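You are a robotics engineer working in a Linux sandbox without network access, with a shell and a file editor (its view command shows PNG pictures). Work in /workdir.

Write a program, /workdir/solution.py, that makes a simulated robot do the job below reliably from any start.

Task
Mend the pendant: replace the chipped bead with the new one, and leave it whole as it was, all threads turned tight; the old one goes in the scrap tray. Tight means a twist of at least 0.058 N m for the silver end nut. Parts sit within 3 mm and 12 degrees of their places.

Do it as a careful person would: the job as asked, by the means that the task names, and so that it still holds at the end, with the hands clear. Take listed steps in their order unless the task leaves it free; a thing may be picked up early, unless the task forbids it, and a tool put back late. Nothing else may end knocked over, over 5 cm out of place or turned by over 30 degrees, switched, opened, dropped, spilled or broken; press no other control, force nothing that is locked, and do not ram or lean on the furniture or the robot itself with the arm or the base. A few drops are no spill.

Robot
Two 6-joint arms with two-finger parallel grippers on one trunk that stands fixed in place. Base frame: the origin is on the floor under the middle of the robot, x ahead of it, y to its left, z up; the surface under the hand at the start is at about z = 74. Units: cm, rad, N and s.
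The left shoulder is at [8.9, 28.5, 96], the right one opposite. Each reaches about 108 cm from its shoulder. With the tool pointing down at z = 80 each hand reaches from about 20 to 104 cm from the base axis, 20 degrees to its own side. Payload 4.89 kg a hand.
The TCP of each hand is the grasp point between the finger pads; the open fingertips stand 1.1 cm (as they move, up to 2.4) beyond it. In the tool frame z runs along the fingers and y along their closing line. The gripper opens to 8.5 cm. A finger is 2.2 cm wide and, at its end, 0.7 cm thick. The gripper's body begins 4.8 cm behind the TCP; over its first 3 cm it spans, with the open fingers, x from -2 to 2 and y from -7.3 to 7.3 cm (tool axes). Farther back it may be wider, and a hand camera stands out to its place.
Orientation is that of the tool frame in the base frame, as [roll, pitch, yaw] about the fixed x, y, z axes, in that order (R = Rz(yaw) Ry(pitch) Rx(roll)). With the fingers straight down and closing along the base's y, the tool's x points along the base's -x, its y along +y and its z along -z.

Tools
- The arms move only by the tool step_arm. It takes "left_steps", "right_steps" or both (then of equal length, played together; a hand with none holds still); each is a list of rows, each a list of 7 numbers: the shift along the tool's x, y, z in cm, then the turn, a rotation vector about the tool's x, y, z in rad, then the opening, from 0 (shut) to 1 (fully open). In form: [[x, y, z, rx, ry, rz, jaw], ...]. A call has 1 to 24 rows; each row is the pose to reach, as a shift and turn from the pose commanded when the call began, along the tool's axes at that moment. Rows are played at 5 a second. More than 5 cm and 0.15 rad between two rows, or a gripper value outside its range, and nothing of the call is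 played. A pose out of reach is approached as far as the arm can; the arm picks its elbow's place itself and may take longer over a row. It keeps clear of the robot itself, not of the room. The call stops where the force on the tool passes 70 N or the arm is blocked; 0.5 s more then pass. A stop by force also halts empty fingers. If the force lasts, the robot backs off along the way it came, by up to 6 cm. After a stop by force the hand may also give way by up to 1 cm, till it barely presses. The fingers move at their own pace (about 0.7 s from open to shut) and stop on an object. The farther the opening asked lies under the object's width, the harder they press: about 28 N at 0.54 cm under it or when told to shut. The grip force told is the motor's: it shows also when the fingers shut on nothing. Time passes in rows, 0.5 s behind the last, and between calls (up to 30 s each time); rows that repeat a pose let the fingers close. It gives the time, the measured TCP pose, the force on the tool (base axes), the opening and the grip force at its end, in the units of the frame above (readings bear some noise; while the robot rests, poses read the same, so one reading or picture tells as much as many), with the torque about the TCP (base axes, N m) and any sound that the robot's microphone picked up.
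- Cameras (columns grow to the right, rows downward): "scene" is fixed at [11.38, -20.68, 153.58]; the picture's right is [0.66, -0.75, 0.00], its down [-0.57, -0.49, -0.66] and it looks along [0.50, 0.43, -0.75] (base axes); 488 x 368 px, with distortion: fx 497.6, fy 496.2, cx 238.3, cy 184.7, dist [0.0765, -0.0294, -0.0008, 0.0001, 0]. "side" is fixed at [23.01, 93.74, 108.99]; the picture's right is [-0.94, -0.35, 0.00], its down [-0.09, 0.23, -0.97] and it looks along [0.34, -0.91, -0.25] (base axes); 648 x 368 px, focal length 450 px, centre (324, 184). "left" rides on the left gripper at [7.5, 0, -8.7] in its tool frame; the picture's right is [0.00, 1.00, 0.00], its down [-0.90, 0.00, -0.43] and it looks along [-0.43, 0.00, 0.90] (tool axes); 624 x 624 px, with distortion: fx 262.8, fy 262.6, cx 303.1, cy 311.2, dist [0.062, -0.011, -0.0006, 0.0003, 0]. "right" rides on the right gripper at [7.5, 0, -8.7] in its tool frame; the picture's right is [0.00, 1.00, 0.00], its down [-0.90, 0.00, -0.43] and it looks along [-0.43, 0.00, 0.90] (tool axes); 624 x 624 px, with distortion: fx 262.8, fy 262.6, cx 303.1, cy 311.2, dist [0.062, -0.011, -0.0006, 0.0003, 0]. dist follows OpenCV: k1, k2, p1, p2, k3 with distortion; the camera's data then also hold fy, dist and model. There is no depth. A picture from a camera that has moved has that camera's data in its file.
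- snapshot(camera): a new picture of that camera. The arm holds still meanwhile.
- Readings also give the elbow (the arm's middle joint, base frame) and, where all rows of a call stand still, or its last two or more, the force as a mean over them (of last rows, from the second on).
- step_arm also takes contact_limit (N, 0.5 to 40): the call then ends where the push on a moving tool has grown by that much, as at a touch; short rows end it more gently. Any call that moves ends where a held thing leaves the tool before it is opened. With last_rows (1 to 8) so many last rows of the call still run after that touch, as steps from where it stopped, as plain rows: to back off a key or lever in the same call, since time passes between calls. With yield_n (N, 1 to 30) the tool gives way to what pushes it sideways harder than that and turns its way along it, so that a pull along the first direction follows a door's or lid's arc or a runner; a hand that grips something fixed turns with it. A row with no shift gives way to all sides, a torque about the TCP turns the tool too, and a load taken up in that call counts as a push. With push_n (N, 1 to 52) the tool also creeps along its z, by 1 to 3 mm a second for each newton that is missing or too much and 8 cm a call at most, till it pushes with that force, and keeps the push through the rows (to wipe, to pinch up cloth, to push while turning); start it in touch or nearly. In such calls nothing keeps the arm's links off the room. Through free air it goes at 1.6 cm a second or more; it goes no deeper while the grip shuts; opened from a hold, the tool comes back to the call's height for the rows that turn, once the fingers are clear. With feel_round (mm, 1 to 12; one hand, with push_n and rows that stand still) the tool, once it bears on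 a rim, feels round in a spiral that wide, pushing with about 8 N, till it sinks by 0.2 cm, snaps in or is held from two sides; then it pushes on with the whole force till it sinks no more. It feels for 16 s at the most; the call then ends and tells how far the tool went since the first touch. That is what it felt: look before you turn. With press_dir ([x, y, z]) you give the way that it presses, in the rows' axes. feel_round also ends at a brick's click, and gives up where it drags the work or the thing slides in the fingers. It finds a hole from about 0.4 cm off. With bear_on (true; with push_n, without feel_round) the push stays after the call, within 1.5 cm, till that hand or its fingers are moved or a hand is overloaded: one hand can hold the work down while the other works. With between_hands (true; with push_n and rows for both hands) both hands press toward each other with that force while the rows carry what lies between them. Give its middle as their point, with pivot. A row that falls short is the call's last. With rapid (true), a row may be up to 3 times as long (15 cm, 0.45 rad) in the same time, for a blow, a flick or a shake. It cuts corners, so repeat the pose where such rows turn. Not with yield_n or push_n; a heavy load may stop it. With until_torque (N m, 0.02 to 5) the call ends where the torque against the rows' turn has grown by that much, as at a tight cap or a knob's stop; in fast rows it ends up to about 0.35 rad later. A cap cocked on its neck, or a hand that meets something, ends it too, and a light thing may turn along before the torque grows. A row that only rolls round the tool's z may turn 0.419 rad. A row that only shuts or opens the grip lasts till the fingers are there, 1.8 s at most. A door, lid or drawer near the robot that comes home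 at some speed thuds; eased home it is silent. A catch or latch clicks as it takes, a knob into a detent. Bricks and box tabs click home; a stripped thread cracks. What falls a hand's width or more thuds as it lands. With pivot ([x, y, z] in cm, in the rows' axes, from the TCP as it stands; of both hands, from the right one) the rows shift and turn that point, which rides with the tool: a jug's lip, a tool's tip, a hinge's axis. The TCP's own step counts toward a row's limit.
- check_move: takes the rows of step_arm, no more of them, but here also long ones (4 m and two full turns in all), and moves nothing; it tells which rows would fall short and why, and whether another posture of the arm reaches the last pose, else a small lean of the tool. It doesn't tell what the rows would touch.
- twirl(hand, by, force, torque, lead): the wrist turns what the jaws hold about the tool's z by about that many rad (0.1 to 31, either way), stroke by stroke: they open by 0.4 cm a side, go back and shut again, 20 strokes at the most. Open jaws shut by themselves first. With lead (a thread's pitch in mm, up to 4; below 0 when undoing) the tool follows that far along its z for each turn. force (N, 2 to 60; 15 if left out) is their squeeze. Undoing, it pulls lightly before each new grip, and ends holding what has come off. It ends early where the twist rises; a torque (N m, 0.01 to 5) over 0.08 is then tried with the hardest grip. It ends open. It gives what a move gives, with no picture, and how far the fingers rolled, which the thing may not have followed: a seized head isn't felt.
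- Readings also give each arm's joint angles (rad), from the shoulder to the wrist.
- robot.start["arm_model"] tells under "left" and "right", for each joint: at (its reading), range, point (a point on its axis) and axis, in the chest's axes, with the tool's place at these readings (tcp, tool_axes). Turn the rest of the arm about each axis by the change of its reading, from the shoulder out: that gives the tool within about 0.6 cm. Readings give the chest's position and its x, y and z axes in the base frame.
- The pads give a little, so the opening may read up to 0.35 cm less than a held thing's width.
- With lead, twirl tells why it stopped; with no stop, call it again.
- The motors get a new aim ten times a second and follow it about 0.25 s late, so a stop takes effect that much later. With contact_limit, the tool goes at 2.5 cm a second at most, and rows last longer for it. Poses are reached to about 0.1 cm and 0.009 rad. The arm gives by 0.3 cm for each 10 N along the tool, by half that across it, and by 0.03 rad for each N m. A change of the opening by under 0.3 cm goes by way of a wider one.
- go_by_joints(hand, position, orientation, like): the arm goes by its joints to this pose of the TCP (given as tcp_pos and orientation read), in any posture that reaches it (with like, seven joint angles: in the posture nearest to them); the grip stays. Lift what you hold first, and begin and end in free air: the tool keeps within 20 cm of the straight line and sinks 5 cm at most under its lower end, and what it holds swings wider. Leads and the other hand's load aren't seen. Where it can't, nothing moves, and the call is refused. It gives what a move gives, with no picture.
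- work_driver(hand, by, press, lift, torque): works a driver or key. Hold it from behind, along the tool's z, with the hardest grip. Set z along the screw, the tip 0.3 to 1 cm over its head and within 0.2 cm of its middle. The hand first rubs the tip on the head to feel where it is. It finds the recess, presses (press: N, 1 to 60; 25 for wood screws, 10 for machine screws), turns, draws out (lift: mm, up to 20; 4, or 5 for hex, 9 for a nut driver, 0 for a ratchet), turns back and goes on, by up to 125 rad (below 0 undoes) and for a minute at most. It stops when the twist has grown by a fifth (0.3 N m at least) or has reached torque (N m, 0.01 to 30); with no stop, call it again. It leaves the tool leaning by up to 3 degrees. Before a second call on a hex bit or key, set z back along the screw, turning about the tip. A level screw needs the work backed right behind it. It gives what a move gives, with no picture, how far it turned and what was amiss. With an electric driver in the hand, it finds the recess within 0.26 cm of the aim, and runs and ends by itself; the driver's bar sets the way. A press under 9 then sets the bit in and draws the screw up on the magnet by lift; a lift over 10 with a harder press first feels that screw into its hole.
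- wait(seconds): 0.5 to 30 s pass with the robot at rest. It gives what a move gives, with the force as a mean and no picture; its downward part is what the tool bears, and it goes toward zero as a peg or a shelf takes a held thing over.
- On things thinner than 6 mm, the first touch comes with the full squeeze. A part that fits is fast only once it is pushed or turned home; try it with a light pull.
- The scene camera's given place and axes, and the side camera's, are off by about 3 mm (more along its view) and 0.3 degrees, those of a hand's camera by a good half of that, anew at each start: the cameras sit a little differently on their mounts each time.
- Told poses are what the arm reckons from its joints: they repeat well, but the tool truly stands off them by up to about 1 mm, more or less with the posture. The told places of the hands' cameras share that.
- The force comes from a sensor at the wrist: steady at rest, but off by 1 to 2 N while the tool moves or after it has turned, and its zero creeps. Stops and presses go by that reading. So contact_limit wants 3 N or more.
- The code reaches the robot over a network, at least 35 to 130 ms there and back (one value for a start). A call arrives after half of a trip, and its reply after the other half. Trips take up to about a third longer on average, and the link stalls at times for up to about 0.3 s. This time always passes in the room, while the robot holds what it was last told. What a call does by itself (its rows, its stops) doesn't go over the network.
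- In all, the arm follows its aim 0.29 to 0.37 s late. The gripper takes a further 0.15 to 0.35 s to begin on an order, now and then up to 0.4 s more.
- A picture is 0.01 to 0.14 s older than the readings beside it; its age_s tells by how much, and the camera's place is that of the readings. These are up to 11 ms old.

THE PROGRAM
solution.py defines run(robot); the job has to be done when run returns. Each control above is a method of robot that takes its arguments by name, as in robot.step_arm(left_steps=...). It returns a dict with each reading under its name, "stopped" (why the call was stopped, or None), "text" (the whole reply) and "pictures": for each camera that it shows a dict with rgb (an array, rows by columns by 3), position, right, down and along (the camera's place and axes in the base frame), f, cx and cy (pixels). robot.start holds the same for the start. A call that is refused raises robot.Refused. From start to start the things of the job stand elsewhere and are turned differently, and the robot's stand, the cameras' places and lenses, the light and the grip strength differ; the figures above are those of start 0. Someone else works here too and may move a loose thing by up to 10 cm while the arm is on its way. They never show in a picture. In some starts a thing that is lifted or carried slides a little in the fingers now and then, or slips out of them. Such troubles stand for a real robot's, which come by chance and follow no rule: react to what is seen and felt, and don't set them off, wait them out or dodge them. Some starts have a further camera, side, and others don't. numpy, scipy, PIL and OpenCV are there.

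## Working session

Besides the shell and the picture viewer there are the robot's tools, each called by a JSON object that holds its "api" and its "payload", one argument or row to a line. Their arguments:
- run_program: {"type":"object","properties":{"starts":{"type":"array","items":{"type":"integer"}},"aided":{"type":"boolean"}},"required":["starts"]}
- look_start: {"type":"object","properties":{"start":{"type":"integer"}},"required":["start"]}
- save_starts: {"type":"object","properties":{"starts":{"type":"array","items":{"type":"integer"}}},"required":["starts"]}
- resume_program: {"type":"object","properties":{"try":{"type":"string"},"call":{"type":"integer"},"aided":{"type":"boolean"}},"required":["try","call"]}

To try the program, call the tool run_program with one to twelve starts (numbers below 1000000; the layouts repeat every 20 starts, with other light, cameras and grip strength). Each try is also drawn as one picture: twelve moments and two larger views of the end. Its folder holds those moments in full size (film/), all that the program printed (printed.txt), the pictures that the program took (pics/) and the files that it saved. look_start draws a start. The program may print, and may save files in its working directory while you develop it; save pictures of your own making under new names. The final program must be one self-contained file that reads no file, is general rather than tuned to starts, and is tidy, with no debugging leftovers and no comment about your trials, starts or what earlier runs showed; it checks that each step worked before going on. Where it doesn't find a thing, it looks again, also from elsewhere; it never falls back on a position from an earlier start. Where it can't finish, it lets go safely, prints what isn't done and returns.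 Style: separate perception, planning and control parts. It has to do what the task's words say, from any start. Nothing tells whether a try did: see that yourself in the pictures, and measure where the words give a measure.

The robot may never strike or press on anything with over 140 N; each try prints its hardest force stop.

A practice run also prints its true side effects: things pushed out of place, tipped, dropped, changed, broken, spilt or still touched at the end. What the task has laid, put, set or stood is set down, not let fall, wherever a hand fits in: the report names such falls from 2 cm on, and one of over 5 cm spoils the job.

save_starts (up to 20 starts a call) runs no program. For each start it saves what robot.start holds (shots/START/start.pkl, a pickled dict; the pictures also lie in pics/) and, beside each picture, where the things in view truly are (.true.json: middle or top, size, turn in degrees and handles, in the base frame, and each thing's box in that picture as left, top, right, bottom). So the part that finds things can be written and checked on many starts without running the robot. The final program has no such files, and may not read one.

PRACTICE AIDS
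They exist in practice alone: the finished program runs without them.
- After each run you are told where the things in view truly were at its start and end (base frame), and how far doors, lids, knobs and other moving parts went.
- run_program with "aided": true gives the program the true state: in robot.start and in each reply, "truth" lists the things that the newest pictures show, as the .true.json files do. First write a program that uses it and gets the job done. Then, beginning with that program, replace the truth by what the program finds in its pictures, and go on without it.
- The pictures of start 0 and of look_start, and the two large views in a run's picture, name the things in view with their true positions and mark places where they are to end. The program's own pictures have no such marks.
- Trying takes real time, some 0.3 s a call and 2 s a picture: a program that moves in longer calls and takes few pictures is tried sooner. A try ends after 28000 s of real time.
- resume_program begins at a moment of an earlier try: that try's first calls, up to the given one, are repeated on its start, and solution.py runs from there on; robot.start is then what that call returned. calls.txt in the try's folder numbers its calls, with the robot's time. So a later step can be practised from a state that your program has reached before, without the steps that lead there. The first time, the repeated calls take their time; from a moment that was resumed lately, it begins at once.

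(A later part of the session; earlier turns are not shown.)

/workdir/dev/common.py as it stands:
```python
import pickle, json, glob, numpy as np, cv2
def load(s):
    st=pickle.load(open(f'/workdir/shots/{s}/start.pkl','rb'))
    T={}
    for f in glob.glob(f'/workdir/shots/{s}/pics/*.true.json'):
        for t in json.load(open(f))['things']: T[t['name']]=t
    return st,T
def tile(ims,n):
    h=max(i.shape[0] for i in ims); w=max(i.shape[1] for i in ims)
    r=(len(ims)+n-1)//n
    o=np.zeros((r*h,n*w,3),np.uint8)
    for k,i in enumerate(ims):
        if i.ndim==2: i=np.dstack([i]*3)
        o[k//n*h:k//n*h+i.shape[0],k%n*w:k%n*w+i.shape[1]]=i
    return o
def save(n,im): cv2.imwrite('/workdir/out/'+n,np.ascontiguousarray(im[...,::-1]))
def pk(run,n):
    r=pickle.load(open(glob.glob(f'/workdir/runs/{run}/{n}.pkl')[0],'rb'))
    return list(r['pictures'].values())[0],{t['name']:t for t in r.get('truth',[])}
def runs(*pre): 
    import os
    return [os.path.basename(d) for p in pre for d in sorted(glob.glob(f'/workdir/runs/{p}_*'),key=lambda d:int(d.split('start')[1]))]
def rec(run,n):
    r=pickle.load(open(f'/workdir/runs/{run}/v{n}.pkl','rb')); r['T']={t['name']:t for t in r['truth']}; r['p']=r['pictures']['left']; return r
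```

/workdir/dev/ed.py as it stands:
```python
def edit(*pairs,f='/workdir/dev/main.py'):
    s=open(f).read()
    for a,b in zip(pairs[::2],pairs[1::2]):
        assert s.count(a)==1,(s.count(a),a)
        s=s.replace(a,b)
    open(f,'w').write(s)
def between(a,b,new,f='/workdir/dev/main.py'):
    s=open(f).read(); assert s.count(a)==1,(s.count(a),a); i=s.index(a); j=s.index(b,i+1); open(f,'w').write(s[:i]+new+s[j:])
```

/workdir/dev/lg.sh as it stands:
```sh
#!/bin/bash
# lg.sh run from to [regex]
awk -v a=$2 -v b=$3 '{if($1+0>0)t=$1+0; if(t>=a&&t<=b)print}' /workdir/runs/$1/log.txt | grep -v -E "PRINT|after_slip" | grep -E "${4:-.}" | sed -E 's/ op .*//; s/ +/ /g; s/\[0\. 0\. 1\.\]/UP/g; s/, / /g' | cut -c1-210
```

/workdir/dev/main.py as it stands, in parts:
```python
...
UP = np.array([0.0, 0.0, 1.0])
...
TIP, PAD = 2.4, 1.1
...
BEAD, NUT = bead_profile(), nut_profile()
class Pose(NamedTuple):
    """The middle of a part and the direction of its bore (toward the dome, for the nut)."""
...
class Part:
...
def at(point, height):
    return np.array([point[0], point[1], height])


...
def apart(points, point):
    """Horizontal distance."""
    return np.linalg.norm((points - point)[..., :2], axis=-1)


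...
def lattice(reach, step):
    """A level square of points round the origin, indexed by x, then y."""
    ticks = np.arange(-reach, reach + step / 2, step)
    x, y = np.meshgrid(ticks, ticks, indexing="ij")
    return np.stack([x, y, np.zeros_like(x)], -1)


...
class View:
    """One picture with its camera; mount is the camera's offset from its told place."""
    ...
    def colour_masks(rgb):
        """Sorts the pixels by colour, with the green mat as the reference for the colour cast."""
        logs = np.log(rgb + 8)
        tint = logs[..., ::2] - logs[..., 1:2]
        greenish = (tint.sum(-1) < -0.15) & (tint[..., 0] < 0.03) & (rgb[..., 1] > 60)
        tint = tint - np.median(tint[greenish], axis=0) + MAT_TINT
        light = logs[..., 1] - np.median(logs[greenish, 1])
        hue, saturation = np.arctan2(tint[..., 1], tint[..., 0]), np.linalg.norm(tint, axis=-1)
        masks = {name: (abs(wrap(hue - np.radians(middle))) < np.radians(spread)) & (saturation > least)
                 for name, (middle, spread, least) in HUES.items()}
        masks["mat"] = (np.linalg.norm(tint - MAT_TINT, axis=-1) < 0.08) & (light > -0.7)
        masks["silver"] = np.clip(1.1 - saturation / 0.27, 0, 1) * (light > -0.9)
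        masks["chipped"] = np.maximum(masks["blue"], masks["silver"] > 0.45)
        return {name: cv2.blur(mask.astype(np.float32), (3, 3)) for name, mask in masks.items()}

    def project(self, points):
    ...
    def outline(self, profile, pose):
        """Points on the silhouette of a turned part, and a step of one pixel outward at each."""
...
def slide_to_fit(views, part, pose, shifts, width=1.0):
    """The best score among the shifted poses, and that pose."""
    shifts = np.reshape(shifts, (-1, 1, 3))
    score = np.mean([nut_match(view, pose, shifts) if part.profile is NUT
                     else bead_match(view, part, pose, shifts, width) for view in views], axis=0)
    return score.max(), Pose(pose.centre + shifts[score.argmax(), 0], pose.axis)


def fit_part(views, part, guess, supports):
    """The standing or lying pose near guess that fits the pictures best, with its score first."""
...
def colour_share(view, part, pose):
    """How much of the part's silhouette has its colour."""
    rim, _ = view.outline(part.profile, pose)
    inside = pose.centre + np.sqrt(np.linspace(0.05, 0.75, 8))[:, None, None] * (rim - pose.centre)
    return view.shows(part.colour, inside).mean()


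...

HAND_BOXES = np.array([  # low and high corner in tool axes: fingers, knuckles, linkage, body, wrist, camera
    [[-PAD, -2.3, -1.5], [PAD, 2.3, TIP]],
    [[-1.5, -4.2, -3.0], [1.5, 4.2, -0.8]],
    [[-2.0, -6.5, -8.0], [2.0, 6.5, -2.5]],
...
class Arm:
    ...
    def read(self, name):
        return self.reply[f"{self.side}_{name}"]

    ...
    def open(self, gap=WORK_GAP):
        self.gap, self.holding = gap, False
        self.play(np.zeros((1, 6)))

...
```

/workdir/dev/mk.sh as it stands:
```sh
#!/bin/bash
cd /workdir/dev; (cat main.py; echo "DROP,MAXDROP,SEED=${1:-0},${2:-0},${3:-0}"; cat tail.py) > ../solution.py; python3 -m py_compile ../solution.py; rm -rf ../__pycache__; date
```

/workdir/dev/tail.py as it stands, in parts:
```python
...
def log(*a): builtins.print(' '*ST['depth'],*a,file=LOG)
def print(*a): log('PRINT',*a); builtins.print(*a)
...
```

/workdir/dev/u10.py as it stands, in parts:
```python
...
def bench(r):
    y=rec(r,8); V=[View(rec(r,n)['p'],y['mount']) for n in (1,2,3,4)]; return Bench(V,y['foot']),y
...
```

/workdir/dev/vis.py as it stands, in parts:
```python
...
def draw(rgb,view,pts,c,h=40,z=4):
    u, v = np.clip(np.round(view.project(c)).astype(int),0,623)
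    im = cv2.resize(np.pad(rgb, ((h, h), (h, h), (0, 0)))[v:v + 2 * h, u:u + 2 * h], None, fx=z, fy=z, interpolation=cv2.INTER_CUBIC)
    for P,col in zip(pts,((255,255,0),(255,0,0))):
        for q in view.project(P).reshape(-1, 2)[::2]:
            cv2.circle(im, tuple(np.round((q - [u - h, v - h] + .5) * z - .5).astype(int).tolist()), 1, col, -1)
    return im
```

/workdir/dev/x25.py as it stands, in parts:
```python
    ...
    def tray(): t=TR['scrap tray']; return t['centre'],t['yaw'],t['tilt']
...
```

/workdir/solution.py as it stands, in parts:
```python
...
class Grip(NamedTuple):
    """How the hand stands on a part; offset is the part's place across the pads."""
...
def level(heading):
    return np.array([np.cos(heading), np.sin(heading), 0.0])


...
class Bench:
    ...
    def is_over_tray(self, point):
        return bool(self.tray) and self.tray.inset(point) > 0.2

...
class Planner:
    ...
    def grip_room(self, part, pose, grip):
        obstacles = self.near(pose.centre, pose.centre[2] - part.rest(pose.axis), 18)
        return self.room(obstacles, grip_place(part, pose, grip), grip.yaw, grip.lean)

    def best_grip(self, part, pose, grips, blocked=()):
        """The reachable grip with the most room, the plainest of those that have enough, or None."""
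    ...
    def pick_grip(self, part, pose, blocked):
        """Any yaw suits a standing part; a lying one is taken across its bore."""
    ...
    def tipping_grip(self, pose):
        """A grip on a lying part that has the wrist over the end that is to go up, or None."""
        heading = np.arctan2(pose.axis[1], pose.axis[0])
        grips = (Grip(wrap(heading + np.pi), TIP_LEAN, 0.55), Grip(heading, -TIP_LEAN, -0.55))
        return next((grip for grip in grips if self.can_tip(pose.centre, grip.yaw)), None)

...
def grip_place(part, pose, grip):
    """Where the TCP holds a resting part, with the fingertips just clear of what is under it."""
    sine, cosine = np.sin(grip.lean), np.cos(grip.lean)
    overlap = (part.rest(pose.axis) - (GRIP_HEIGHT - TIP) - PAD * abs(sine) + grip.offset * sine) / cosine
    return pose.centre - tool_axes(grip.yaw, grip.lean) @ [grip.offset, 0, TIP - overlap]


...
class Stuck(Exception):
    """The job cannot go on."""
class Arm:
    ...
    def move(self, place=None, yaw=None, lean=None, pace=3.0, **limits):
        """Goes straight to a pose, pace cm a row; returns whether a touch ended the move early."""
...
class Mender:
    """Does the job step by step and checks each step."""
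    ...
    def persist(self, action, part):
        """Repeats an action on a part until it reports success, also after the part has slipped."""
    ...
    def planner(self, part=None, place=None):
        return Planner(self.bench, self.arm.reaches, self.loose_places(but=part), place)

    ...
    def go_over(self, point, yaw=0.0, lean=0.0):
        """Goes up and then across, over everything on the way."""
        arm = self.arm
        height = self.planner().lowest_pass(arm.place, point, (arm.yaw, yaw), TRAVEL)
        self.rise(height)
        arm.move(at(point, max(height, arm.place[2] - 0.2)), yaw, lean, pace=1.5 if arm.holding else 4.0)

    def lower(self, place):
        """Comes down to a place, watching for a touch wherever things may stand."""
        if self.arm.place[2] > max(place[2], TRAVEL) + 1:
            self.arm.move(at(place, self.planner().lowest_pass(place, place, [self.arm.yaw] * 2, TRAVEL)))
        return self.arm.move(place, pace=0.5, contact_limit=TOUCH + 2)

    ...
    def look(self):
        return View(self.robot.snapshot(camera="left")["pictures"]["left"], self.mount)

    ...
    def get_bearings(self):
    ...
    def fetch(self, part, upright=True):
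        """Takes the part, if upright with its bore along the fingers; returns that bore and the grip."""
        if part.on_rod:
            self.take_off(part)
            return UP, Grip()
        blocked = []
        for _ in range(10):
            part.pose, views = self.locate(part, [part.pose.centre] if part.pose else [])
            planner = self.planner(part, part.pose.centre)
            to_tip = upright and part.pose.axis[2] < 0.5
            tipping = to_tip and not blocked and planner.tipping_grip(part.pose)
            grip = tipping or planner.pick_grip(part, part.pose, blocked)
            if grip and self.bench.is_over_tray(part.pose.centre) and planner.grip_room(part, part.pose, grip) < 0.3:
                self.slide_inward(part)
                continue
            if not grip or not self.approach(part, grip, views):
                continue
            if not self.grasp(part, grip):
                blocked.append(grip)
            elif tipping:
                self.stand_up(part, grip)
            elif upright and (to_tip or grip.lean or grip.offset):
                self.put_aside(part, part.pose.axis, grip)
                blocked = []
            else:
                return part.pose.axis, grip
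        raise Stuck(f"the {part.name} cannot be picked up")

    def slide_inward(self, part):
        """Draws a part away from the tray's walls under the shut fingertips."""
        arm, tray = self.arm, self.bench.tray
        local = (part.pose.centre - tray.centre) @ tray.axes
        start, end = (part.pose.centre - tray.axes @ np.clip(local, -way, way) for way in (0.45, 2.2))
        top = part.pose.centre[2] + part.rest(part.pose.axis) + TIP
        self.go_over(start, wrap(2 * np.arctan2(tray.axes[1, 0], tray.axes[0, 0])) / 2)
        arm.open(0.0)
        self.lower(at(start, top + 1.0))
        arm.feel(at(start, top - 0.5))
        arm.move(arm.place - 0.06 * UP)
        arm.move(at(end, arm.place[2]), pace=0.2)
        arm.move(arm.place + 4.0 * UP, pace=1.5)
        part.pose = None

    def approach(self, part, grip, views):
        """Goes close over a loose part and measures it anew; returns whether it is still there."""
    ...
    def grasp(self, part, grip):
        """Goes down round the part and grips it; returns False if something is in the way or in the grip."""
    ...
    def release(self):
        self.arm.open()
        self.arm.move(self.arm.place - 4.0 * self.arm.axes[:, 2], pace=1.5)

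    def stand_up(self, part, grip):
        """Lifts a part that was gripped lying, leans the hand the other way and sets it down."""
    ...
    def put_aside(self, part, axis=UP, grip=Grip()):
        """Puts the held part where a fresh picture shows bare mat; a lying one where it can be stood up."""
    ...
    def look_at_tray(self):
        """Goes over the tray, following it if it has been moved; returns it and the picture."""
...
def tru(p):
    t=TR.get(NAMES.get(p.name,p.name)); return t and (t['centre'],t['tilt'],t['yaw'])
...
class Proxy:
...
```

{"api": "run_program", "payload": {
  "starts": [42,44,46,51],
  "aided": true
}}

```text
start 42: the program ran to its end; ended at 721 s after 686 calls; force stops 0; side effects: none; picture: runs/025_start42/film.png
truly, at the start (base frame, cm): red bead middle [41.0, 21.0, 78.5], turned -90.0 degrees; orange bead middle [41.0, 21.0, 79.8], turned -90.0 degrees; green bead middle [41.0, 21.0, 81.1], turned -90.0 degrees; new bead middle [48.2, 16.9, 74.6], turned 81.0 degrees; purple bead middle [41.0, 21.0, 83.7], turned -90.0 degrees; silver end nut middle [41.0, 21.0, 85.2], turned -90.0 degrees; chipped bead middle [41.0, 21.0, 82.4], turned -90.0 degrees; barp scrap top [40.0, 2.0, 74.4], turned -90.0 degrees; leaflet middle [62.8, 16.1, 87.3], turned -91.0 degrees; scrap tray middle [40.0, 2.0, 75.1], turned -90.0 degrees; bead board middle [40.0, 38.0, 75.0], turned -90.0 degrees; silver wire spool middle [82.0, -10.0, 75.3], turned 90.0 degrees
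truly, at the end (base frame, cm): red bead middle [41.0, 21.0, 78.5], turned -90.0 degrees; orange bead middle [41.0, 21.0, 79.8], turned -90.0 degrees; green bead middle [41.0, 21.0, 81.1], turned -90.0 degrees; new bead middle [30.9, 23.0, 74.6], turned -107.0 degrees; purple bead middle [41.0, 21.0, 83.7], turned -90.0 degrees; silver end nut middle [41.0, 21.0, 85.2], turned -90.0 degrees; chipped bead middle [41.0, 21.0, 82.4], turned -90.0 degrees; barp scrap top [40.0, 2.1, 74.4], turned -90.0 degrees; bead board middle [40.0, 38.0, 75.0], turned -90.0 degrees; scrap tray middle [40.0, 2.1, 75.1], turned -90.0 degrees; leaflet middle [62.8, 16.1, 87.3], turned -91.0 degrees
ok corner ok lying ok

start 44: the program ran to its end; ended at 285 s after 168 calls; force stops 0; side effects: none; picture: runs/025_start44/film.png
truly, at the start (base frame, cm): red bead middle [46.0, 1.0, 78.5], turned -90.0 degrees; orange bead middle [46.0, 1.0, 79.8], turned -90.0 degrees; green bead middle [46.0, 1.0, 81.1], turned -90.0 degrees; new bead middle [51.8, 11.3, 74.6], turned 2.0 degrees; purple bead middle [46.0, 1.0, 83.7], turned -90.0 degrees; silver end nut middle [46.0, 1.0, 85.2], turned -90.0 degrees; chipped bead middle [46.0, 1.0, 82.4], turned -90.0 degrees; barp scrap top [51.4, -7.3, 74.4], turned 17.0 degrees; ring mandrel middle [85.0, 40.0, 82.6], turned -90.0 degrees; leaflet middle [76.2, 0.2, 87.3], turned -110.0 degrees; bead board middle [45.0, 18.0, 75.0], turned -90.0 degrees; scrap tray middle [51.4, -7.3, 75.1], turned 17.0 degrees; pendant bar middle [46.0, 1.0, 80.5], turned -90.0 degrees; red carnelian stone middle [48.0, 52.0, 74.8], turned -90.0 degrees; teal turquoise stone middle [54.0, 58.0, 74.7], turned -90.0 degrees
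truly, at the end (base frame, cm): red bead middle [46.0, 1.0, 78.5], turned -90.0 degrees; orange bead middle [46.0, 1.0, 79.8], turned -90.0 degrees; green bead middle [46.0, 1.0, 81.1], turned -90.0 degrees; new bead middle [36.0, 3.0, 74.6], turned -57.0 degrees; purple bead middle [46.0, 1.0, 83.7], turned -90.0 degrees; silver end nut middle [46.0, 1.0, 85.2], turned -90.0 degrees; chipped bead middle [46.0, 1.0, 82.4], turned -90.0 degrees; barp scrap top [51.4, -7.3, 74.4], turned 17.0 degrees; bead board middle [45.0, 18.0, 75.0], turned -90.0 degrees; scrap tray middle [51.4, -7.3, 75.1], turned 17.0 degrees; leaflet middle [76.2, 0.2, 87.3], turned -110.0 degrees
ok corner ok lying ok

start 46: the program crashed; ended at 296 s after 171 calls; force stops 0; side effects: none; picture: runs/025_start46/film.png
truly, at the start (base frame, cm): red bead middle [51.0, 21.0, 78.5], turned -90.0 degrees; orange bead middle [51.0, 21.0, 79.8], turned -90.0 degrees; green bead middle [51.0, 21.0, 81.1], turned -90.0 degrees; new bead middle [51.8, 13.0, 74.6], turned 119.0 degrees; purple bead middle [51.0, 21.0, 83.7], turned -90.0 degrees; silver end nut middle [51.0, 21.0, 85.2], turned -90.0 degrees; chipped bead middle [51.0, 21.0, 82.4], turned -90.0 degrees; barp scrap top [50.0, 2.0, 74.4], turned -90.0 degrees; leaflet middle [66.9, 31.9, 87.3], turned -90.0 degrees; bead board middle [50.0, 38.0, 75.0], turned -90.0 degrees; scrap tray middle [50.0, 2.0, 75.1], turned -90.0 degrees; red carnelian stone middle [53.0, 72.0, 74.8], turned -90.0 degrees
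truly, at the end (base frame, cm): red bead middle [51.0, 21.0, 78.5], turned -90.0 degrees; orange bead middle [51.0, 21.0, 79.8], turned -90.0 degrees; green bead middle [51.0, 21.0, 81.1], turned -90.0 degrees; new bead middle [49.1, 1.4, 75.3], turned -72.0 degrees; purple bead middle [51.0, 21.0, 83.7], turned -90.0 degrees; silver end nut middle [51.0, 21.0, 85.2], turned -90.0 degrees; chipped bead middle [51.0, 21.0, 82.4], turned -90.0 degrees; barp scrap top [50.0, 2.0, 74.4], turned -90.0 degrees; scrap tray middle [50.0, 2.0, 75.1], turned -90.0 degrees; pendant bar middle [51.0, 21.0, 80.5], turned -90.0 degrees; leaflet middle [66.9, 31.9, 87.3], turned -90.0 degrees; bead board middle [50.0, 38.0, 75.0], turned -90.0 degrees
ok corner ok lying Traceback (most recent call last):
  File "<frozen runpy>", line 203, in _run_module_as_main
  File "<frozen runpy>", line 88, in _run_code
  File "solution.py", line 1259, in run
    M.persist(lambda p:M.fetch(p),n); log('HELD',tru(n),tray()); builtins.print('ok'); M.put_aside(n)
    ~~~~~~~~~^^^^^^^^^^^^^^^^^^^^^^^
  File "solution.py", line 742, in persist
    if action(part):
       ~~~~~~^^^^^^
  File "solution.py", line 1259, in <lambda>
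    M.persist(lambda p:M.fetch(p),n); log('HELD',tru(n),tray()); builtins.print('ok'); M.put_aside(n)
                       ~~~~~~~^^^
  File "solution.py", line 898, in fetch
    part.pose, views = self.locate(part, [part.pose.centre] if part.pose else [])
                       ~~~~~~~~~~~^^^^^^^^^^^^^^^^^^^^^^^^^^^^^^^^^^^^^^^^^^^^^^^
  File "solution.py", line 874, in locate
    raise Stuck(f"the {part.name} is nowhere to be seen")
<run_path>.Stuck: the new bead is nowhere to be seen

start 51: the program crashed; ended at 282 s after 164 calls; force stops 0; side effects: none; picture: runs/025_start51/film.png
truly, at the start (base frame, cm): red bead middle [46.0, 11.0, 78.5], turned -90.0 degrees; orange bead middle [46.0, 11.0, 79.8], turned -90.0 degrees; green bead middle [46.0, 11.0, 81.1], turned -90.0 degrees; new bead middle [50.6, 28.5, 74.6], turned 158.0 degrees; purple bead middle [46.0, 11.0, 83.7], turned -90.0 degrees; silver end nut middle [46.0, 11.0, 85.2], turned -90.0 degrees; chipped bead middle [46.0, 11.0, 82.4], turned -90.0 degrees; barp scrap top [45.4, 1.1, 74.4], turned -19.0 degrees; leaflet middle [63.1, 6.5, 87.3], turned -90.0 degrees; scrap tray middle [45.4, 1.1, 75.1], turned -19.0 degrees; pendant bar middle [46.0, 11.0, 80.5], turned -90.0 degrees; bead board middle [45.0, 28.0, 75.0], turned -90.0 degrees; ring mandrel middle [85.0, 50.0, 82.6], turned -90.0 degrees; red carnelian stone middle [48.0, 62.0, 74.8], turned -90.0 degrees; purple amethyst stone middle [40.0, 62.0, 74.7], turned -90.0 degrees
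truly, at the end (base frame, cm): red bead middle [46.0, 11.0, 78.5], turned -90.0 degrees; orange bead middle [46.0, 11.0, 79.8], turned -90.0 degrees; green bead middle [46.0, 11.0, 81.1], turned -90.0 degrees; new bead middle [35.4, 12.9, 74.6], turned 0.0 degrees; purple bead middle [46.0, 11.0, 83.7], turned -90.0 degrees; silver end nut middle [46.0, 11.0, 85.2], turned -90.0 degrees; chipped bead middle [46.0, 11.0, 82.4], turned -90.0 degrees; barp scrap top [45.4, 1.1, 74.4], turned -19.0 degrees; scrap tray middle [45.4, 1.1, 75.1], turned -19.0 degrees; bead board middle [45.0, 28.0, 75.0], turned -90.0 degrees; leaflet middle [63.1, 6.5, 87.3], turned -90.0 degrees
ok corner ok lying ok
Traceback (most recent call last):
  File "solution.py", line 1259, in run
    M.persist(lambda p:M.fetch(p),n); log('HELD',tru(n),tray()); builtins.print('ok'); M.put_aside(n)
                                                                                       ~~~~~~~~~~~^^^
  File "solution.py", line 1009, in put_aside
    if bare and self.put_down(part, spot, axis, grip):
                ~~~~~~~~~~~~~^^^^^^^^^^^^^^^^^^^^^^^^
  File "solution.py", line 1197, in g
    try: r=f(*a,**k)
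           ~^^^^^^^^
  File "solution.py", line 965, in put_down
    if not self.lower(place + 0.8 * UP):
           ~~~~~~~~~~^^^^^^^^^^^^^^^^^^
  File "solution.py", line 773, in lower
    return self.arm.move(place, pace=0.5, contact_limit=TOUCH + 2)
           ~~~~~~~~~~~~~^^^^^^^^^^^^^^^^^^^^^^^^^^^^^^^^^^^^^^^^^^
  File "solution.py", line 670, in move
    stop = self.play([self.step_to(pose[:3], tool_axes(*pose[3:])) for pose in poses], **limits)
  File "solution.py", line 655, in play
    raise Slipped
<run_path>.Slipped
```

```bash
cd /workdir/dev && for s in 42 46; do echo == $s; ./lg.sh 025_start$s 72 900 'HELD|SPOT|slide_in|grasp|fit_part|REJ|stand_up|put_down|likely' | sed -E 's/<new bead //' | cut -c1-190; done; for s in 44 51; do echo == $s; ./lg.sh 025_start$s 72 900 'HELD|SPOT|slide_in|grasp' | sed -E 's/<new bead //' | cut -c1-190; done
```

```text
== 42
 73 grasp ( ([48.2 16.9 74.7] 0 82.0)> (0.20 0 0)) -> True @ [48.14 16.84 76.47]
 HELD ([48.2 16.9 74.7] 0 82.0) ([40.0 2.0 75.1] -90.0 0)
 SPOT corner ([42.4 -1.8 75.0] 0 79.0) ([40.0 2.0 75.1] -90.0 0)
 112 likely_places ( ([42.4 -1.8 75.0] 0 79.0)> (V15 V16 V17 V18)) -> ([42.68 -2.28 74.8 ]) @ [45.22 12.91 103.93]
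 126 fit_part ((V19 V20) ([42.4 -1.8 75.0] 0 79.0)> [42.68 -2.28 74.8 ] (74.40)) -> (0.34 ([42.33 -1.81 75.05] UP)) @ [42.76 -2.31 80.57]
 149 slide_inward ( ([40.6 -0.1 75.0] 0 79.0)>) -> None @ [40.06 0.39 82.04]
 169 likely_places ( ([40.6 -0.1 75.0] 0 79.0)> (V21 V22 V23 V24)) -> ([40.43 -0.03 75.8 ]) @ [45.25 12.94 104.03]
 183 fit_part ((V25 V26) ([40.6 -0.1 75.0] 0 79.0)> [40.43 -0.03 75.8 ] (74.40)) -> (0.41 ([40.5 -0.13 75.05] UP)) @ [40.43 -0.07 81.61]
 193 grasp ( ([40.6 -0.1 75.0] 0 79.0)> (0.00 0 0)) -> False @ [40.56 -0.1 78.04]
 206 fit_part ((V28 V29) ([40.6 -0.1 75.0] 0 79.0)> [40.5 -0.11 75.05] (74.40)) -> (0.41 ([40.53 -0.14 75.05] UP)) @ [40.53 -0.17 80.87]
 226 grasp ( ([40.5 -0.1 75.1] 0 79.0)> (-1.60 0 0)) -> True @ [40.54 -0.17 76.93]
 HELD ([40.5 -0.1 75.1] 0 79.0) ([40.0 2.0 75.1] -90.0 0)
 SPOT lying ([37.6 5.2 75.5] 64 -124.0) ([40.0 2.0 75.1] -90.0 0)
 266 likely_places ( ([37.6 5.2 75.5] 64 -124.0)> (V33 V34 V35 V36)) -> ([37.43 5.22 75.8 ]) @ [45.23 12.87 103.99]
 280 fit_part ((V37 V38) ([37.6 5.2 75.5] 64 -124.0)> [37.43 5.22 75.8 ] (74.40)) -> (0.38 ([37.73 5.34 75.05] UP)) @ [37.44 5.23 81.62]
 302 slide_inward ( ([37.6 5.2 75.5] 68 -122.0)>) -> None @ [39.74 3.18 82.71]
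 322 likely_places ( ([37.6 5.2 75.5] 68 -122.0)> (V39 V40 V41 V42)) -> ([37.43 5.22 75.8 ]) @ [45.12 12.93 103.94]
 335 fit_part ((V43 V44) ([37.6 5.2 75.5] 68 -122.0)> [37.43 5.22 75.8 ] (74.40)) -> (0.40 ([37.73 5.32 75.05] UP)) @ [37.46 5.18 81.59]
 357 slide_inward ( ([37.7 4.7 75.3] 90 121.0)>) -> None @ [39.75 3.16 82.74]
 378 likely_places ( ([37.7 4.7 75.3] 90 121.0)> (V45 V46 V47 V48)) -> ([37.43 4.72 75.8 ]) @ [45.27 12.87 103.97]
 391 fit_part ((V49 V50) ([37.7 4.7 75.3] 90 121.0)> [37.43 4.72 75.8 ] (74.40)) -> (0.38 ([37.7 4.69 75.29] [0.87 0.5 0. ])) @ [37.47 4.7 81.61]
 413 slide_inward ( ([38.3 3.7 75.3] 90 124.0)>) -> None @ [39.79 2.51 82.43]
 433 likely_places ( ([38.3 3.7 75.3] 90 124.0)> (V51 V52 V53 V54)) -> ([38.18 3.72 75.8 ]) @ [45.22 12.89 104.01]
 446 fit_part ((V55 V56) ([38.3 3.7 75.3] 90 124.0)> [38.18 3.72 75.8 ] (74.40)) -> (0.36 ([38.33 3.67 75.29] [0.87 0.5 0. ])) @ [38.14 3.7 81.62]
 467 slide_inward ( ([38.7 3.3 75.3] 90 124.0)>) -> None @ [39.74 2.14 82.42]
 487 likely_places ( ([38.7 3.3 75.3] 90 124.0)> (V57 V58 V59 V60)) -> ([38.43 3.22 75.8 ]) @ [45.18 12.94 103.98]
 500 fit_part ((V61 V62) ([38.7 3.3 75.3] 90 124.0)> [38.43 3.22 75.8 ] (74.40)) -> (0.31 ([38.75 3.29 75.05] UP)) @ [38.38 3.22 81.61]
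 515 grasp ( ([38.7 3.3 75.3] 90 124.0)> (0.00 0 0)) -> False @ [38.76 3.26 80.89]
 528 fit_part ((V64 V65) ([38.7 3.3 75.3] 90 124.0)> [38.73 3.27 75.05] (74.40)) -> (0.35 ([38.61 3.25 75.29] [0.79 0.61 0. ])) @ [38.71 3.26 80.86]
 548 slide_inward ( ([39.1 2.9 75.3] 90 125.0)>) -> None @ [39.75 2.01 82.41]
 569 likely_places ( ([39.1 2.9 75.3] 90 125.0)> (V66 V67 V68 V69)) -> ([38.93 2.72 75.8 ]) @ [45.24 12.9 103.91]
 582 fit_part ((V70 V71) ([39.1 2.9 75.3] 90 125.0)> [38.93 2.72 75.8 ] (74.40)) -> (0.36 ([39. 2.84 75.29] [0.87 0.5 0. ])) @ [38.94 2.68 81.54]
 592 grasp ( ([39.1 2.9 75.3] 90 120.0)> (0.52 0 0)) -> True @ [39.0 2.84 76.87]
 633 put_down ( ([27.9 6.7 74.9] 90 180.0)> [27.93 6.47 74. ] [0.87 0.5 0. ] (1.57 0 0)) -> True @ [27.93 6.5 80.47]
 648 fit_part ((V74 V75) ([27.9 6.7 74.9] 90 180.0)> [27.93 6.47 74.89] [74. 74.4 75.2]) -> (0.60 ([27.88 6.59 74.89] [0. 1. 0.])) @ [27.95 6.41 80.71]
 667 grasp ( ([27.9 6.7 74.9] 90 180.0)> (-1.57 0.60 0.55)) -> True @ [27.86 7.22 76.75]
 678 stand_up ( ([27.9 6.6 75.5] 159 -108.0)> (-1.57 0.60 0.55)) -> None @ [27.89 2.79 80.0]
 690 fit_part ((V77 V78) ([27.9 6.6 75.5] 159 -108.0)> [27.86 6.59 74.89] [74. 74.4 75.2]) -> (0.59 ([27.88 6.37 74.65] UP)) @ [27.89 6.59 80.66]
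 703 grasp ( ([27.9 6.4 74.7] 180 -107.0)> (0.00 0 0)) -> True @ [27.89 6.35 76.54]
 HELD ([27.9 6.4 74.7] 180 -107.0) ([40.0 2.1 75.1] -90.0 0)
 721 put_down ( ([30.9 23.0 74.6] 180 -107.0)> [30.93 22.97 74. ] UP (0.00 0.00 0.00)) -> True @ [30.95 22.94 80.53]
== 46
 74 grasp ( ([51.7 12.9 74.7] 0 119.0)> (-0.80 0 0)) -> True @ [51.76 12.98 76.52]
 HELD ([51.7 12.9 74.7] 0 119.0) ([50.0 2.0 75.1] -90.0 0)
 SPOT corner ([52.3 -1.7 75.0] 0 -173.0) ([50.0 2.0 75.1] -90.0 0)
 113 likely_places ( ([52.3 -1.7 75.0] 0 -173.0)> (V15 V16 V17 V18)) -> ([52.72 -2.02 74.8 ]) @ [54.98 12.72 103.98]
 126 fit_part ((V19 V20) ([52.3 -1.7 75.0] 0 -173.0)> [52.72 -2.02 74.8 ] (74.40)) -> (0.33 ([52.27 -1.79 75.05] UP)) @ [52.68 -2.02 80.62]
 149 slide_inward ( ([50.6 0.1 75.0] 0 -173.0)>) -> None @ [50.08 0.43 81.96]
 172 likely_places ( ([50.6 0.1 75.0] 0 -173.0)> (V21 V22 V23 V24)) -> ([50.97 -0.02 74.8 ]) @ [54.95 12.72 103.93]
 186 fit_part ((V25 V26) ([50.6 0.1 75.0] 0 -173.0)> [50.97 -0.02 74.8 ] (74.40)) -> (0.32 ([50.5 0.08 75.05] UP)) @ [50.97 -0.02 80.63]
 205 grasp ( ([50.5 0.1 75.1] 0 -172.0)> (-1.60 0 0)) -> True @ [50.49 0.09 76.96]
 HELD ([50.5 0.1 75.1] 0 -172.0) ([50.0 2.0 75.1] -90.0 0)
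 SPOT lying ([49.1 1.4 75.3] 90 -72.0) ([50.0 2.0 75.1] -90.0 0)
 248 likely_places ( ([49.1 1.4 75.3] 90 -72.0)> (V30 V31 V32 V33)) -> ([48.97 1.98 75.8 ]) @ [54.94 12.76 103.93]
 261 fit_part ((V34 V35) ([49.1 1.4 75.3] 90 -72.0)> [48.97 1.98 75.8 ] (74.40)) -> (0.28 ([48.97 1.36 75.05] UP)) @ [48.95 1.96 81.58]
 REJECT
 283 likely_places ( ([49.1 1.4 75.3] 90 -72.0)> (V36 V37 V38 V39)) -> ([48.97 1.98 75.8 ]) @ [54.98 12.76 103.97]
 296 fit_part ((V40 V41) ([49.1 1.4 75.3] 90 -72.0)> [48.97 1.98 75.8 ] (74.40)) -> (0.27 ([48.95 1.38 75.05] UP)) @ [48.96 2.0 81.6]
 REJECT
== 44
 75 grasp ( ([51.8 11.2 74.7] 0 1.0)> (0.00 0 0)) -> True @ [51.82 11.23 76.54]
 HELD ([51.8 11.2 74.7] 0 1.0) ([51.4 -7.3 75.1] 17.0 0)
 SPOT corner ([50.5 -10.0 75.0] 180 -175.0) ([51.4 -7.3 75.1] 17.0 0)
 146 slide_inward ( ([51.1 -8.1 75.0] 180 -175.0)>) -> None @ [51.4 -7.54 81.95]
 195 grasp ( ([51.1 -8.1 75.1] 180 -175.0)> (1.80 0 0)) -> True @ [51.12 -8.1 76.92]
 HELD ([51.1 -8.1 75.1] 180 -175.0) ([51.4 -7.3 75.1] 17.0 0)
 SPOT lying ([50.6 -6.8 75.0] 180 47.0) ([51.4 -7.3 75.1] 17.0 0)
 266 grasp ( ([50.6 -6.8 75.1] 180 47.0)> (1.80 0 0)) -> True @ [50.6 -6.78 76.94]
 HELD ([50.6 -6.8 75.1] 180 47.0) ([51.4 -7.3 75.1] 17.0 0)
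== 51
 75 grasp ( ([50.6 28.4 74.7] 0 158.0)> (0.00 0 0)) -> True @ [50.66 28.45 76.54]
 HELD ([50.6 28.4 74.7] 0 158.0) ([45.4 1.1 75.1] -19.0 0)
 SPOT corner ([48.1 -2.4 75.0] 0 155.0) ([45.4 1.1 75.1] -19.0 0)
 152 slide_inward ( ([44.3 1.4 75.0] 0 167.0)>) -> None @ [46.72 0.34 81.49]
 200 grasp ( ([44.2 1.4 75.1] 0 167.0)> (-0.40 0 0)) -> True @ [44.3 1.41 76.96]
 HELD ([44.2 1.4 75.1] 0 167.0) ([45.4 1.1 75.1] -19.0 0)
 SPOT lying ([46.7 0.1 75.0] 180 66.0) ([45.4 1.1 75.1] -19.0 0)
 269 grasp ( ([46.7 0.1 75.1] 180 66.0)> (1.20 0 0)) -> True @ [46.68 0.06 76.91]
 HELD ([46.7 0.1 75.1] 180 66.0) ([45.4 1.1 75.1] -19.0 0)
```

```bash
cd /workdir/dev && ./lg.sh 025_start42 184 194; ./lg.sh 025_start42 501 516; cat vis.py; python3 - <<'E'
from common import *
from main import *
ims=[]
for run,ns in (('025_start46',(34,35)),('025_start42',(61,62,70,71)),):
  for n in ns:
    r=rec(run,n); v=View(r['p'],r['mount']); c=np.array(r['T']['new bead']['centre']); u,w=v.project(c).astype(int)
    sl=np.s_[w-30:w+30,u-30:u+30]
    a=r['p']['rgb'][sl]; m=(np.dstack([v.masks['purple'],v.masks['silver'],v.masks['blue']])[sl]*255).astype(np.uint8)
    ims.append(cv2.resize(np.vstack([a,m]),None,fx=3.5,fy=3.5,interpolation=cv2.INTER_NEAREST))
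save('c1.png',tile(ims,6))
E
```

```text
 190 feel ( [40.51 -0.11 79.72] 0.50) -> False @ [40.56 -0.1 79.73]
 192 feel ( [40.5 -0.11 76.92] 0.30) -> True @ [40.55 -0.11 77.94]
 193 grasp ( <new bead ([40.6 -0.1 75.0] 0 79.0)> (0.00 0 0)) -> False @ [40.56 -0.1 78.04]
 507 feel ( [38.74 3.27 79.72] 0.50) -> False @ [38.74 3.28 79.71]
 510 feel ( [38.73 3.27 76.92] 0.30) -> False @ [38.77 3.28 76.91]
 515 grasp ( <new bead ([38.7 3.3 75.3] 90 124.0)> (0.00 0 0)) -> False @ [38.76 3.26 80.89]
import numpy as np, cv2
def draw(rgb,view,pts,c,h=40,z=4):
    u, v = np.clip(np.round(view.project(c)).astype(int),0,623)
    im = cv2.resize(np.pad(rgb, ((h, h), (h, h), (0, 0)))[v:v + 2 * h, u:u + 2 * h], None, fx=z, fy=z, interpolation=cv2.INTER_CUBIC)
    for P,col in zip(pts,((255,255,0),(255,0,0))):
        for q in view.project(P).reshape(-1, 2)[::2]:
            cv2.circle(im, tuple(np.round((q - [u - h, v - h] + .5) * z - .5).astype(int).tolist()), 1, col, -1)
    return im
```

View /workdir/out/c1.png

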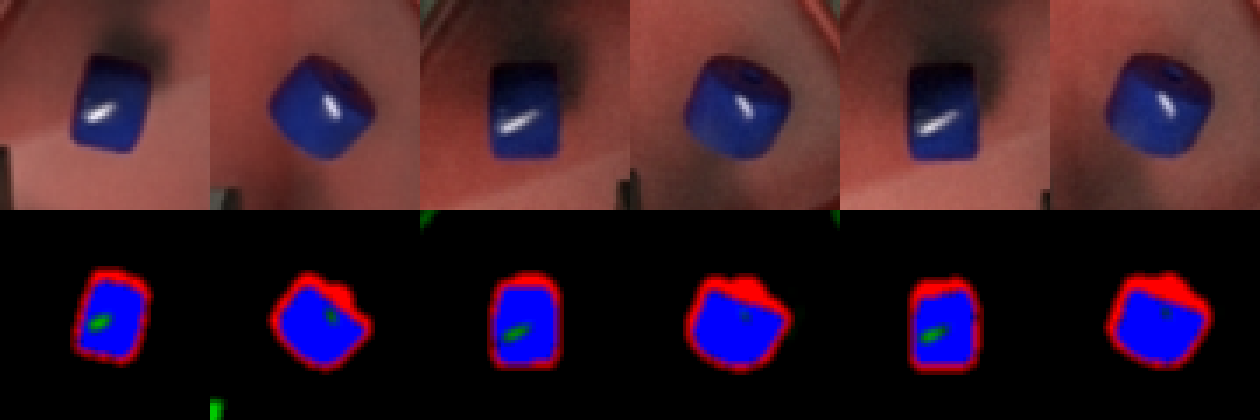

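```bash
cd /workdir/dev && python3 - <<'E'
from ed import *
edit('''        masks["mat"] = (np.linalg''','''        # A blue bead looks purple where it mirrors the red tray.
        near_blue, near_red = (ndimage.maximum_filter(ndimage.minimum_filter(masks[name], 3), 21)
                               for name in ("blue", "red"))
        masks["blue"] |= masks["purple"] & near_blue & near_red
        masks["mat"] = (np.linalg''',
'''HAND_BOXES = np.array([  # low and high corner in tool axes: fingers, knuckles, linkage, body, wrist, camera
    [[-PAD, -2.3, -1.5], [PAD, 2.3, TIP]],
''','''HAND_BOXES = np.array([  # low and high corner in tool axes: pads, fingers, knuckles, links, body, wrist, camera
    [[-PAD, -2.3, -1.5], [PAD, 2.3, TIP]],
    [[-0.8, -2.8, -1.5], [0.8, 2.8, 1.8]],
''')
E
cat > u12.py <<'E'
from common import *
import main, main_v5, re, sys
from main import *
np.set_printoptions(precision=2,suppress=True)
P={'new bead':dict(colour='blue'),'chipped bead':dict(colour='blue',chipped=True),'purple bead':dict(colour='purple'),'end nut':dict(colour='silver')}
for run in runs(*sys.argv[1:]):
    for a,b,name,g in re.findall(r'fit_part \(\(V(\d+) V(\d+)\) <([a-z]+ [a-z]+) .*?> \[([^\]]*)\]',open(f'/workdir/runs/{run}/log.txt').read()):
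        R=[rec(run,int(n)) for n in (a,b)]; T=R[1]['T']; g=np.array(g.split(),float)
        if apart(np.array(T['scrap tray']['centre']),g)>5.2: continue
        V=[View(r['p'],r['mount']) for r in R]
        cand=[k for k in ('new bead','chipped bead','purple bead','silver end nut') if apart(np.array(T[k]['centre']),g)<1.3]
        part=Part(name,profile=NUT if 'nut' in name else BEAD,**P[name]); s,p=fit_part(V,part,g,[74.4]); t=T[cand[0]] if cand else None
        print(run[:3],run[9:],a,name,'|',cand,t and (t['tilt'],(p.centre-t['centre'])[:2]),p.axis,'s %.2f share %.2f'%(s,max(colour_share(v,part,p) for v in V)))
E
python3 u12.py 020 022 025
```

```text
022 42 46 purple bead | ['chipped bead'] (0, array([-0.13, -0.07])) [0. 0. 1.] s 0.15 share 0.11
022 42 52 purple bead | ['chipped bead'] (0, array([-0.1 , -0.09])) [0. 0. 1.] s 0.16 share 0.14
022 44 27 chipped bead | ['chipped bead'] (180, array([ 0.07, -0.03])) [-0.38  0.92  0.  ] s 0.49 share 0.95
022 44 35 chipped bead | ['chipped bead'] (180, array([ 0.07, -0.01])) [0. 1. 0.] s 0.49 share 0.95
025 42 19 new bead | ['new bead'] (0, array([-0.07, -0.01])) [0.87 0.5  0.  ] s 0.44 share 0.84
025 42 25 new bead | ['new bead'] (0, array([-0.12, -0.01])) [ 0.99 -0.13  0.  ] s 0.56 share 0.90
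025 42 28 new bead | ['new bead'] (0, array([-0.1 ,  0.01])) [ 0.99 -0.13  0.  ] s 0.55 share 0.91
025 42 37 new bead | ['new bead'] (64, array([ 0.05, -0.01])) [-0.61  0.79  0.  ] s 0.52 share 0.98
025 42 43 new bead | ['new bead'] (68, array([ 0.05, -0.03])) [-0.71  0.71  0.  ] s 0.55 share 0.99
025 42 49 new bead | ['new bead'] (90, array([ 0.05, -0.03])) [0.87 0.5  0.  ] s 0.57 share 0.94
025 42 55 new bead | ['new bead'] (90, array([ 0.03, -0.06])) [0.79 0.61 0.  ] s 0.60 share 0.91
025 42 61 new bead | ['new bead'] (90, array([ 0.  , -0.08])) [0.79 0.61 0.  ] s 0.60 share 0.92
025 42 64 new bead | ['new bead'] (90, array([ 0. , -0.1])) [0.79 0.61 0.  ] s 0.57 share 0.90
025 42 70 new bead | ['new bead'] (90, array([-0.05, -0.1 ])) [0.79 0.61 0.  ] s 0.59 share 0.92
025 44 19 new bead | ['new bead'] (180, array([ 0.03, -0.15])) [-0.38  0.92  0.  ] s 0.55 share 0.90
025 44 25 new bead | ['new bead'] (180, array([ 0.05, -0.  ])) [0. 0. 1.] s 0.53 share 0.90
025 44 34 new bead | ['new bead'] (180, array([0.03, 0.02])) [0. 0. 1.] s 0.51 share 0.90
025 46 19 new bead | ['new bead'] (0, array([ 0.02, -0.1 ])) [0. 0. 1.] s 0.48 share 0.85
025 46 25 new bead | ['new bead'] (0, array([-0.03, -0.02])) [0. 0. 1.] s 0.49 share 0.87
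025 46 34 new bead | ['new bead'] (90, array([0.02, 0.06])) [0.97 0.26 0.  ] s 0.56 share 0.92
025 46 40 new bead | ['new bead'] (90, array([-0.01,  0.03])) [0.97 0.26 0.  ] s 0.54 share 0.88
025 51 19 new bead | ['new bead'] (0, array([ 0.01, -0.09])) [0. 0. 1.] s 0.49 share 0.90
025 51 25 new bead | ['new bead'] (0, array([-0.02,  0.03])) [0. 0. 1.] s 0.52 share 0.90
025 51 34 new bead | ['new bead'] (180, array([ 0.01, -0.02])) [0. 0. 1.] s 0.54 share 0.92
```

```bash
cd /workdir/dev && python3 - <<'E'
from common import *
from main import *
from vis import draw
ims=[];ms=[]
for run,ns in (('025_start42',(25,26)),('025_start44',(19,20)),('022_start44',(27,28))):
  R=[rec(run,n) for n in ns]; V=[View(r['p'],r['mount']) for r in R]; k='new bead' if '025' in run else 'chipped bead'; c=at(R[0]['T'][k]['centre'],75.05)
  part=Part('n','blue',BEAD); s,p=slide_to_fit(V,part,Pose(c),lattice(.2,.02)); s2,p2=fit_part(V,part,c,[74.4]); print(s,s2,[round(slide_to_fit(V,part,Pose(c+d*UP),lattice(.2,.02))[0],2) for d in (-.1,0,.1,.2,.3)],R[0]['mount'])
  for r,v in zip(R,V):
    m=(np.dstack([v.masks['purple'],v.masks['silver'],v.masks['blue']])*255).astype(np.uint8)
    o=[v.outline(BEAD,p)[0],v.outline(BEAD,p2)[0]]
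    ims.append(draw(r['p']['rgb'],v,o,c,28,4)); ms.append(draw(m,v,o[:1],c,28,4))
save('c1.png',tile(ims+ms,6))
E
```

```text
0.5007918 0.5621786 [np.float32(0.44), np.float32(0.5), np.float32(0.54), np.float32(0.57), np.float32(0.56)] [ 0.15356102 -0.14183962]
0.45389855 0.55134654 [np.float32(0.39), np.float32(0.45), np.float32(0.5), np.float32(0.54), np.float32(0.55)] [ 0.08152402 -0.00849467]
0.42621338 0.4912645 [np.float32(0.39), np.float32(0.43), np.float32(0.45), np.float32(0.46), np.float32(0.46)] [ 0.08145518 -0.02352678]
```

View /workdir/out/c1.png

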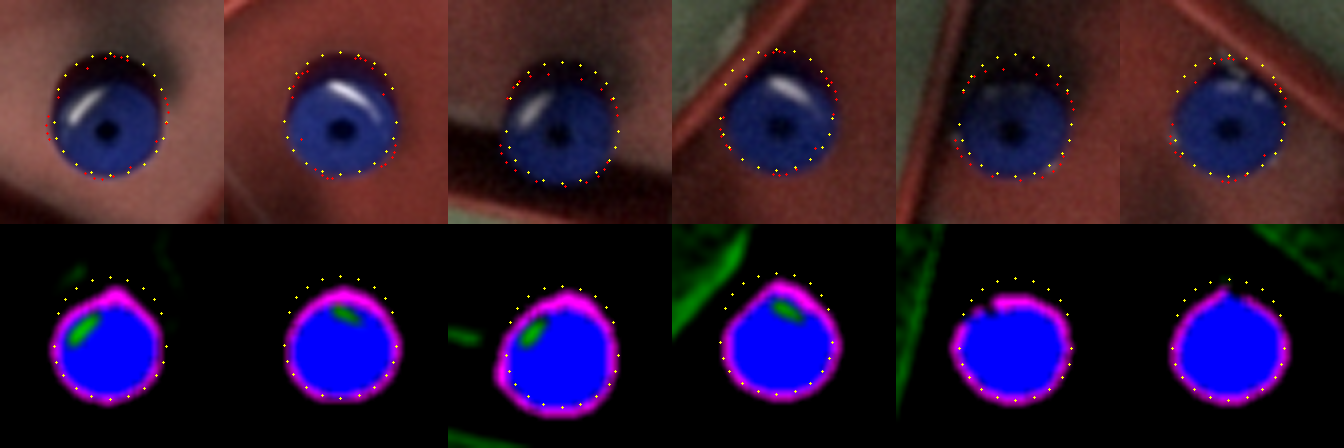

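```bash
cd /workdir/dev && python3 - <<'E'
from ed import *
between('''            planner = self.planner(part, part.pose.centre)
            to_tip''','''        raise Stuck(f"the {part.name} cannot be picked up")''','''            planner = self.planner(part, part.pose.centre)
            in_tray = self.bench.is_over_tray(part.pose.centre)
            to_tip = upright and part.pose.axis[2] < 0.5
            tipping = to_tip and not blocked and planner.tipping_grip(part.pose)
            grip = tipping or planner.pick_grip(part, part.pose, blocked)
            if grip and in_tray and planner.grip_room(part, part.pose, grip) < 0.05:
                self.slide_inward(part)
            elif not grip or not self.approach(part, grip, views):
                continue
            elif not self.grasp(part, grip):
                blocked.append(grip)
            elif tipping:
                self.stand_up(part, grip)
            elif upright and (to_tip or in_tray or grip.lean or grip.offset):
                self.put_aside(part, part.pose.axis, grip)
                blocked = []
            else:
                return part.pose.axis, grip
''')
edit('''        start, end = (part.pose.centre - tray.axes @ np.clip(local, -way, way) for way in (0.45, 2.2))
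''','''        start = part.pose.centre - tray.axes @ np.clip(local / 3, -0.45, 0.45)
''','''        arm.move(at(end, arm.place[2]), pace=0.2)
''','''        arm.move(arm.place - tray.axes @ np.clip(local, -2.2, 2.2), pace=0.2)
''','''        blocked = []
        for _ in range(10):''','''        blocked = []
        for _ in range(15):''')
E
cat > x26.py <<'E'

def run(robot):
    robot=Proxy(robot); M=Mender(robot); A=M.arm; M.get_bearings(); rng=robot.rng; f=M.foot
    def frame(k): t=TR[k]; return at(t['centre'],74),level(np.radians(t['yaw'])),level(np.radians(t['yaw']+90))
    n=M.new
    if rng.random()<.5: n=M.nut; M.persist(M.park,n)
    builtins.print(n.name)
    L,lu,lv=frame('leaflet'); B=frame('bead board')[0]
    spots=dict(corner=None,
      front=L+lu*np.clip((f-L)@lu+rng.choice([-8,8]),-19,19)-lv*11.8,board=B+[rng.uniform(-2,2),rng.uniform(-5,5),0],
      side=L-lu*24.5-lv*rng.uniform(2,7),stand=f+3.9*level(rng.uniform(0,6.3)),byboard=B+[-4.2,rng.uniform(-5,5),0])
    keys=list(rng.permutation(list(spots)))
    try:
      for k in keys:
        if k=='corner' and n is M.new: continue
        s=spots[k]
        try:
            M.persist(lambda p:M.fetch(p),n); log('HELD',tru(n)); builtins.print('ok',end=' ')
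            if s is None: T,_=M.look_at_tray(); s=T.centre+T.axes@(np.array([3.7,2.45])*rng.choice([-1,1],2))
            P=M.planner(n); tgt=Pose(at(s,77.3 if k in('corner','board','stand') else 75.3)); g=P.best_grip(n,tgt,[Grip(y,l) for y in np.linspace(-1.8,1.8,19) for l in (0,-.2,.2,-.4,.4)])
            q=grip_place(n,tgt,g); M.go_over(q,g.yaw,g.lean); M.lower(q); M.release(); M.look(); n.pose=None; log('SPOT',k,tru(n)); builtins.print(k,end=' ')
        except Slipped: n.pose=None; A.open()
      M.persist(lambda p:M.fetch(p),n); builtins.print('ok'); M.put_aside(n)
    except Exception as e: log(traceback.format_exc()); builtins.print(repr(e)); return
E
./mk.sh; cat x26.py >> ../solution.py
```

```text
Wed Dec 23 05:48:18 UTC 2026
```

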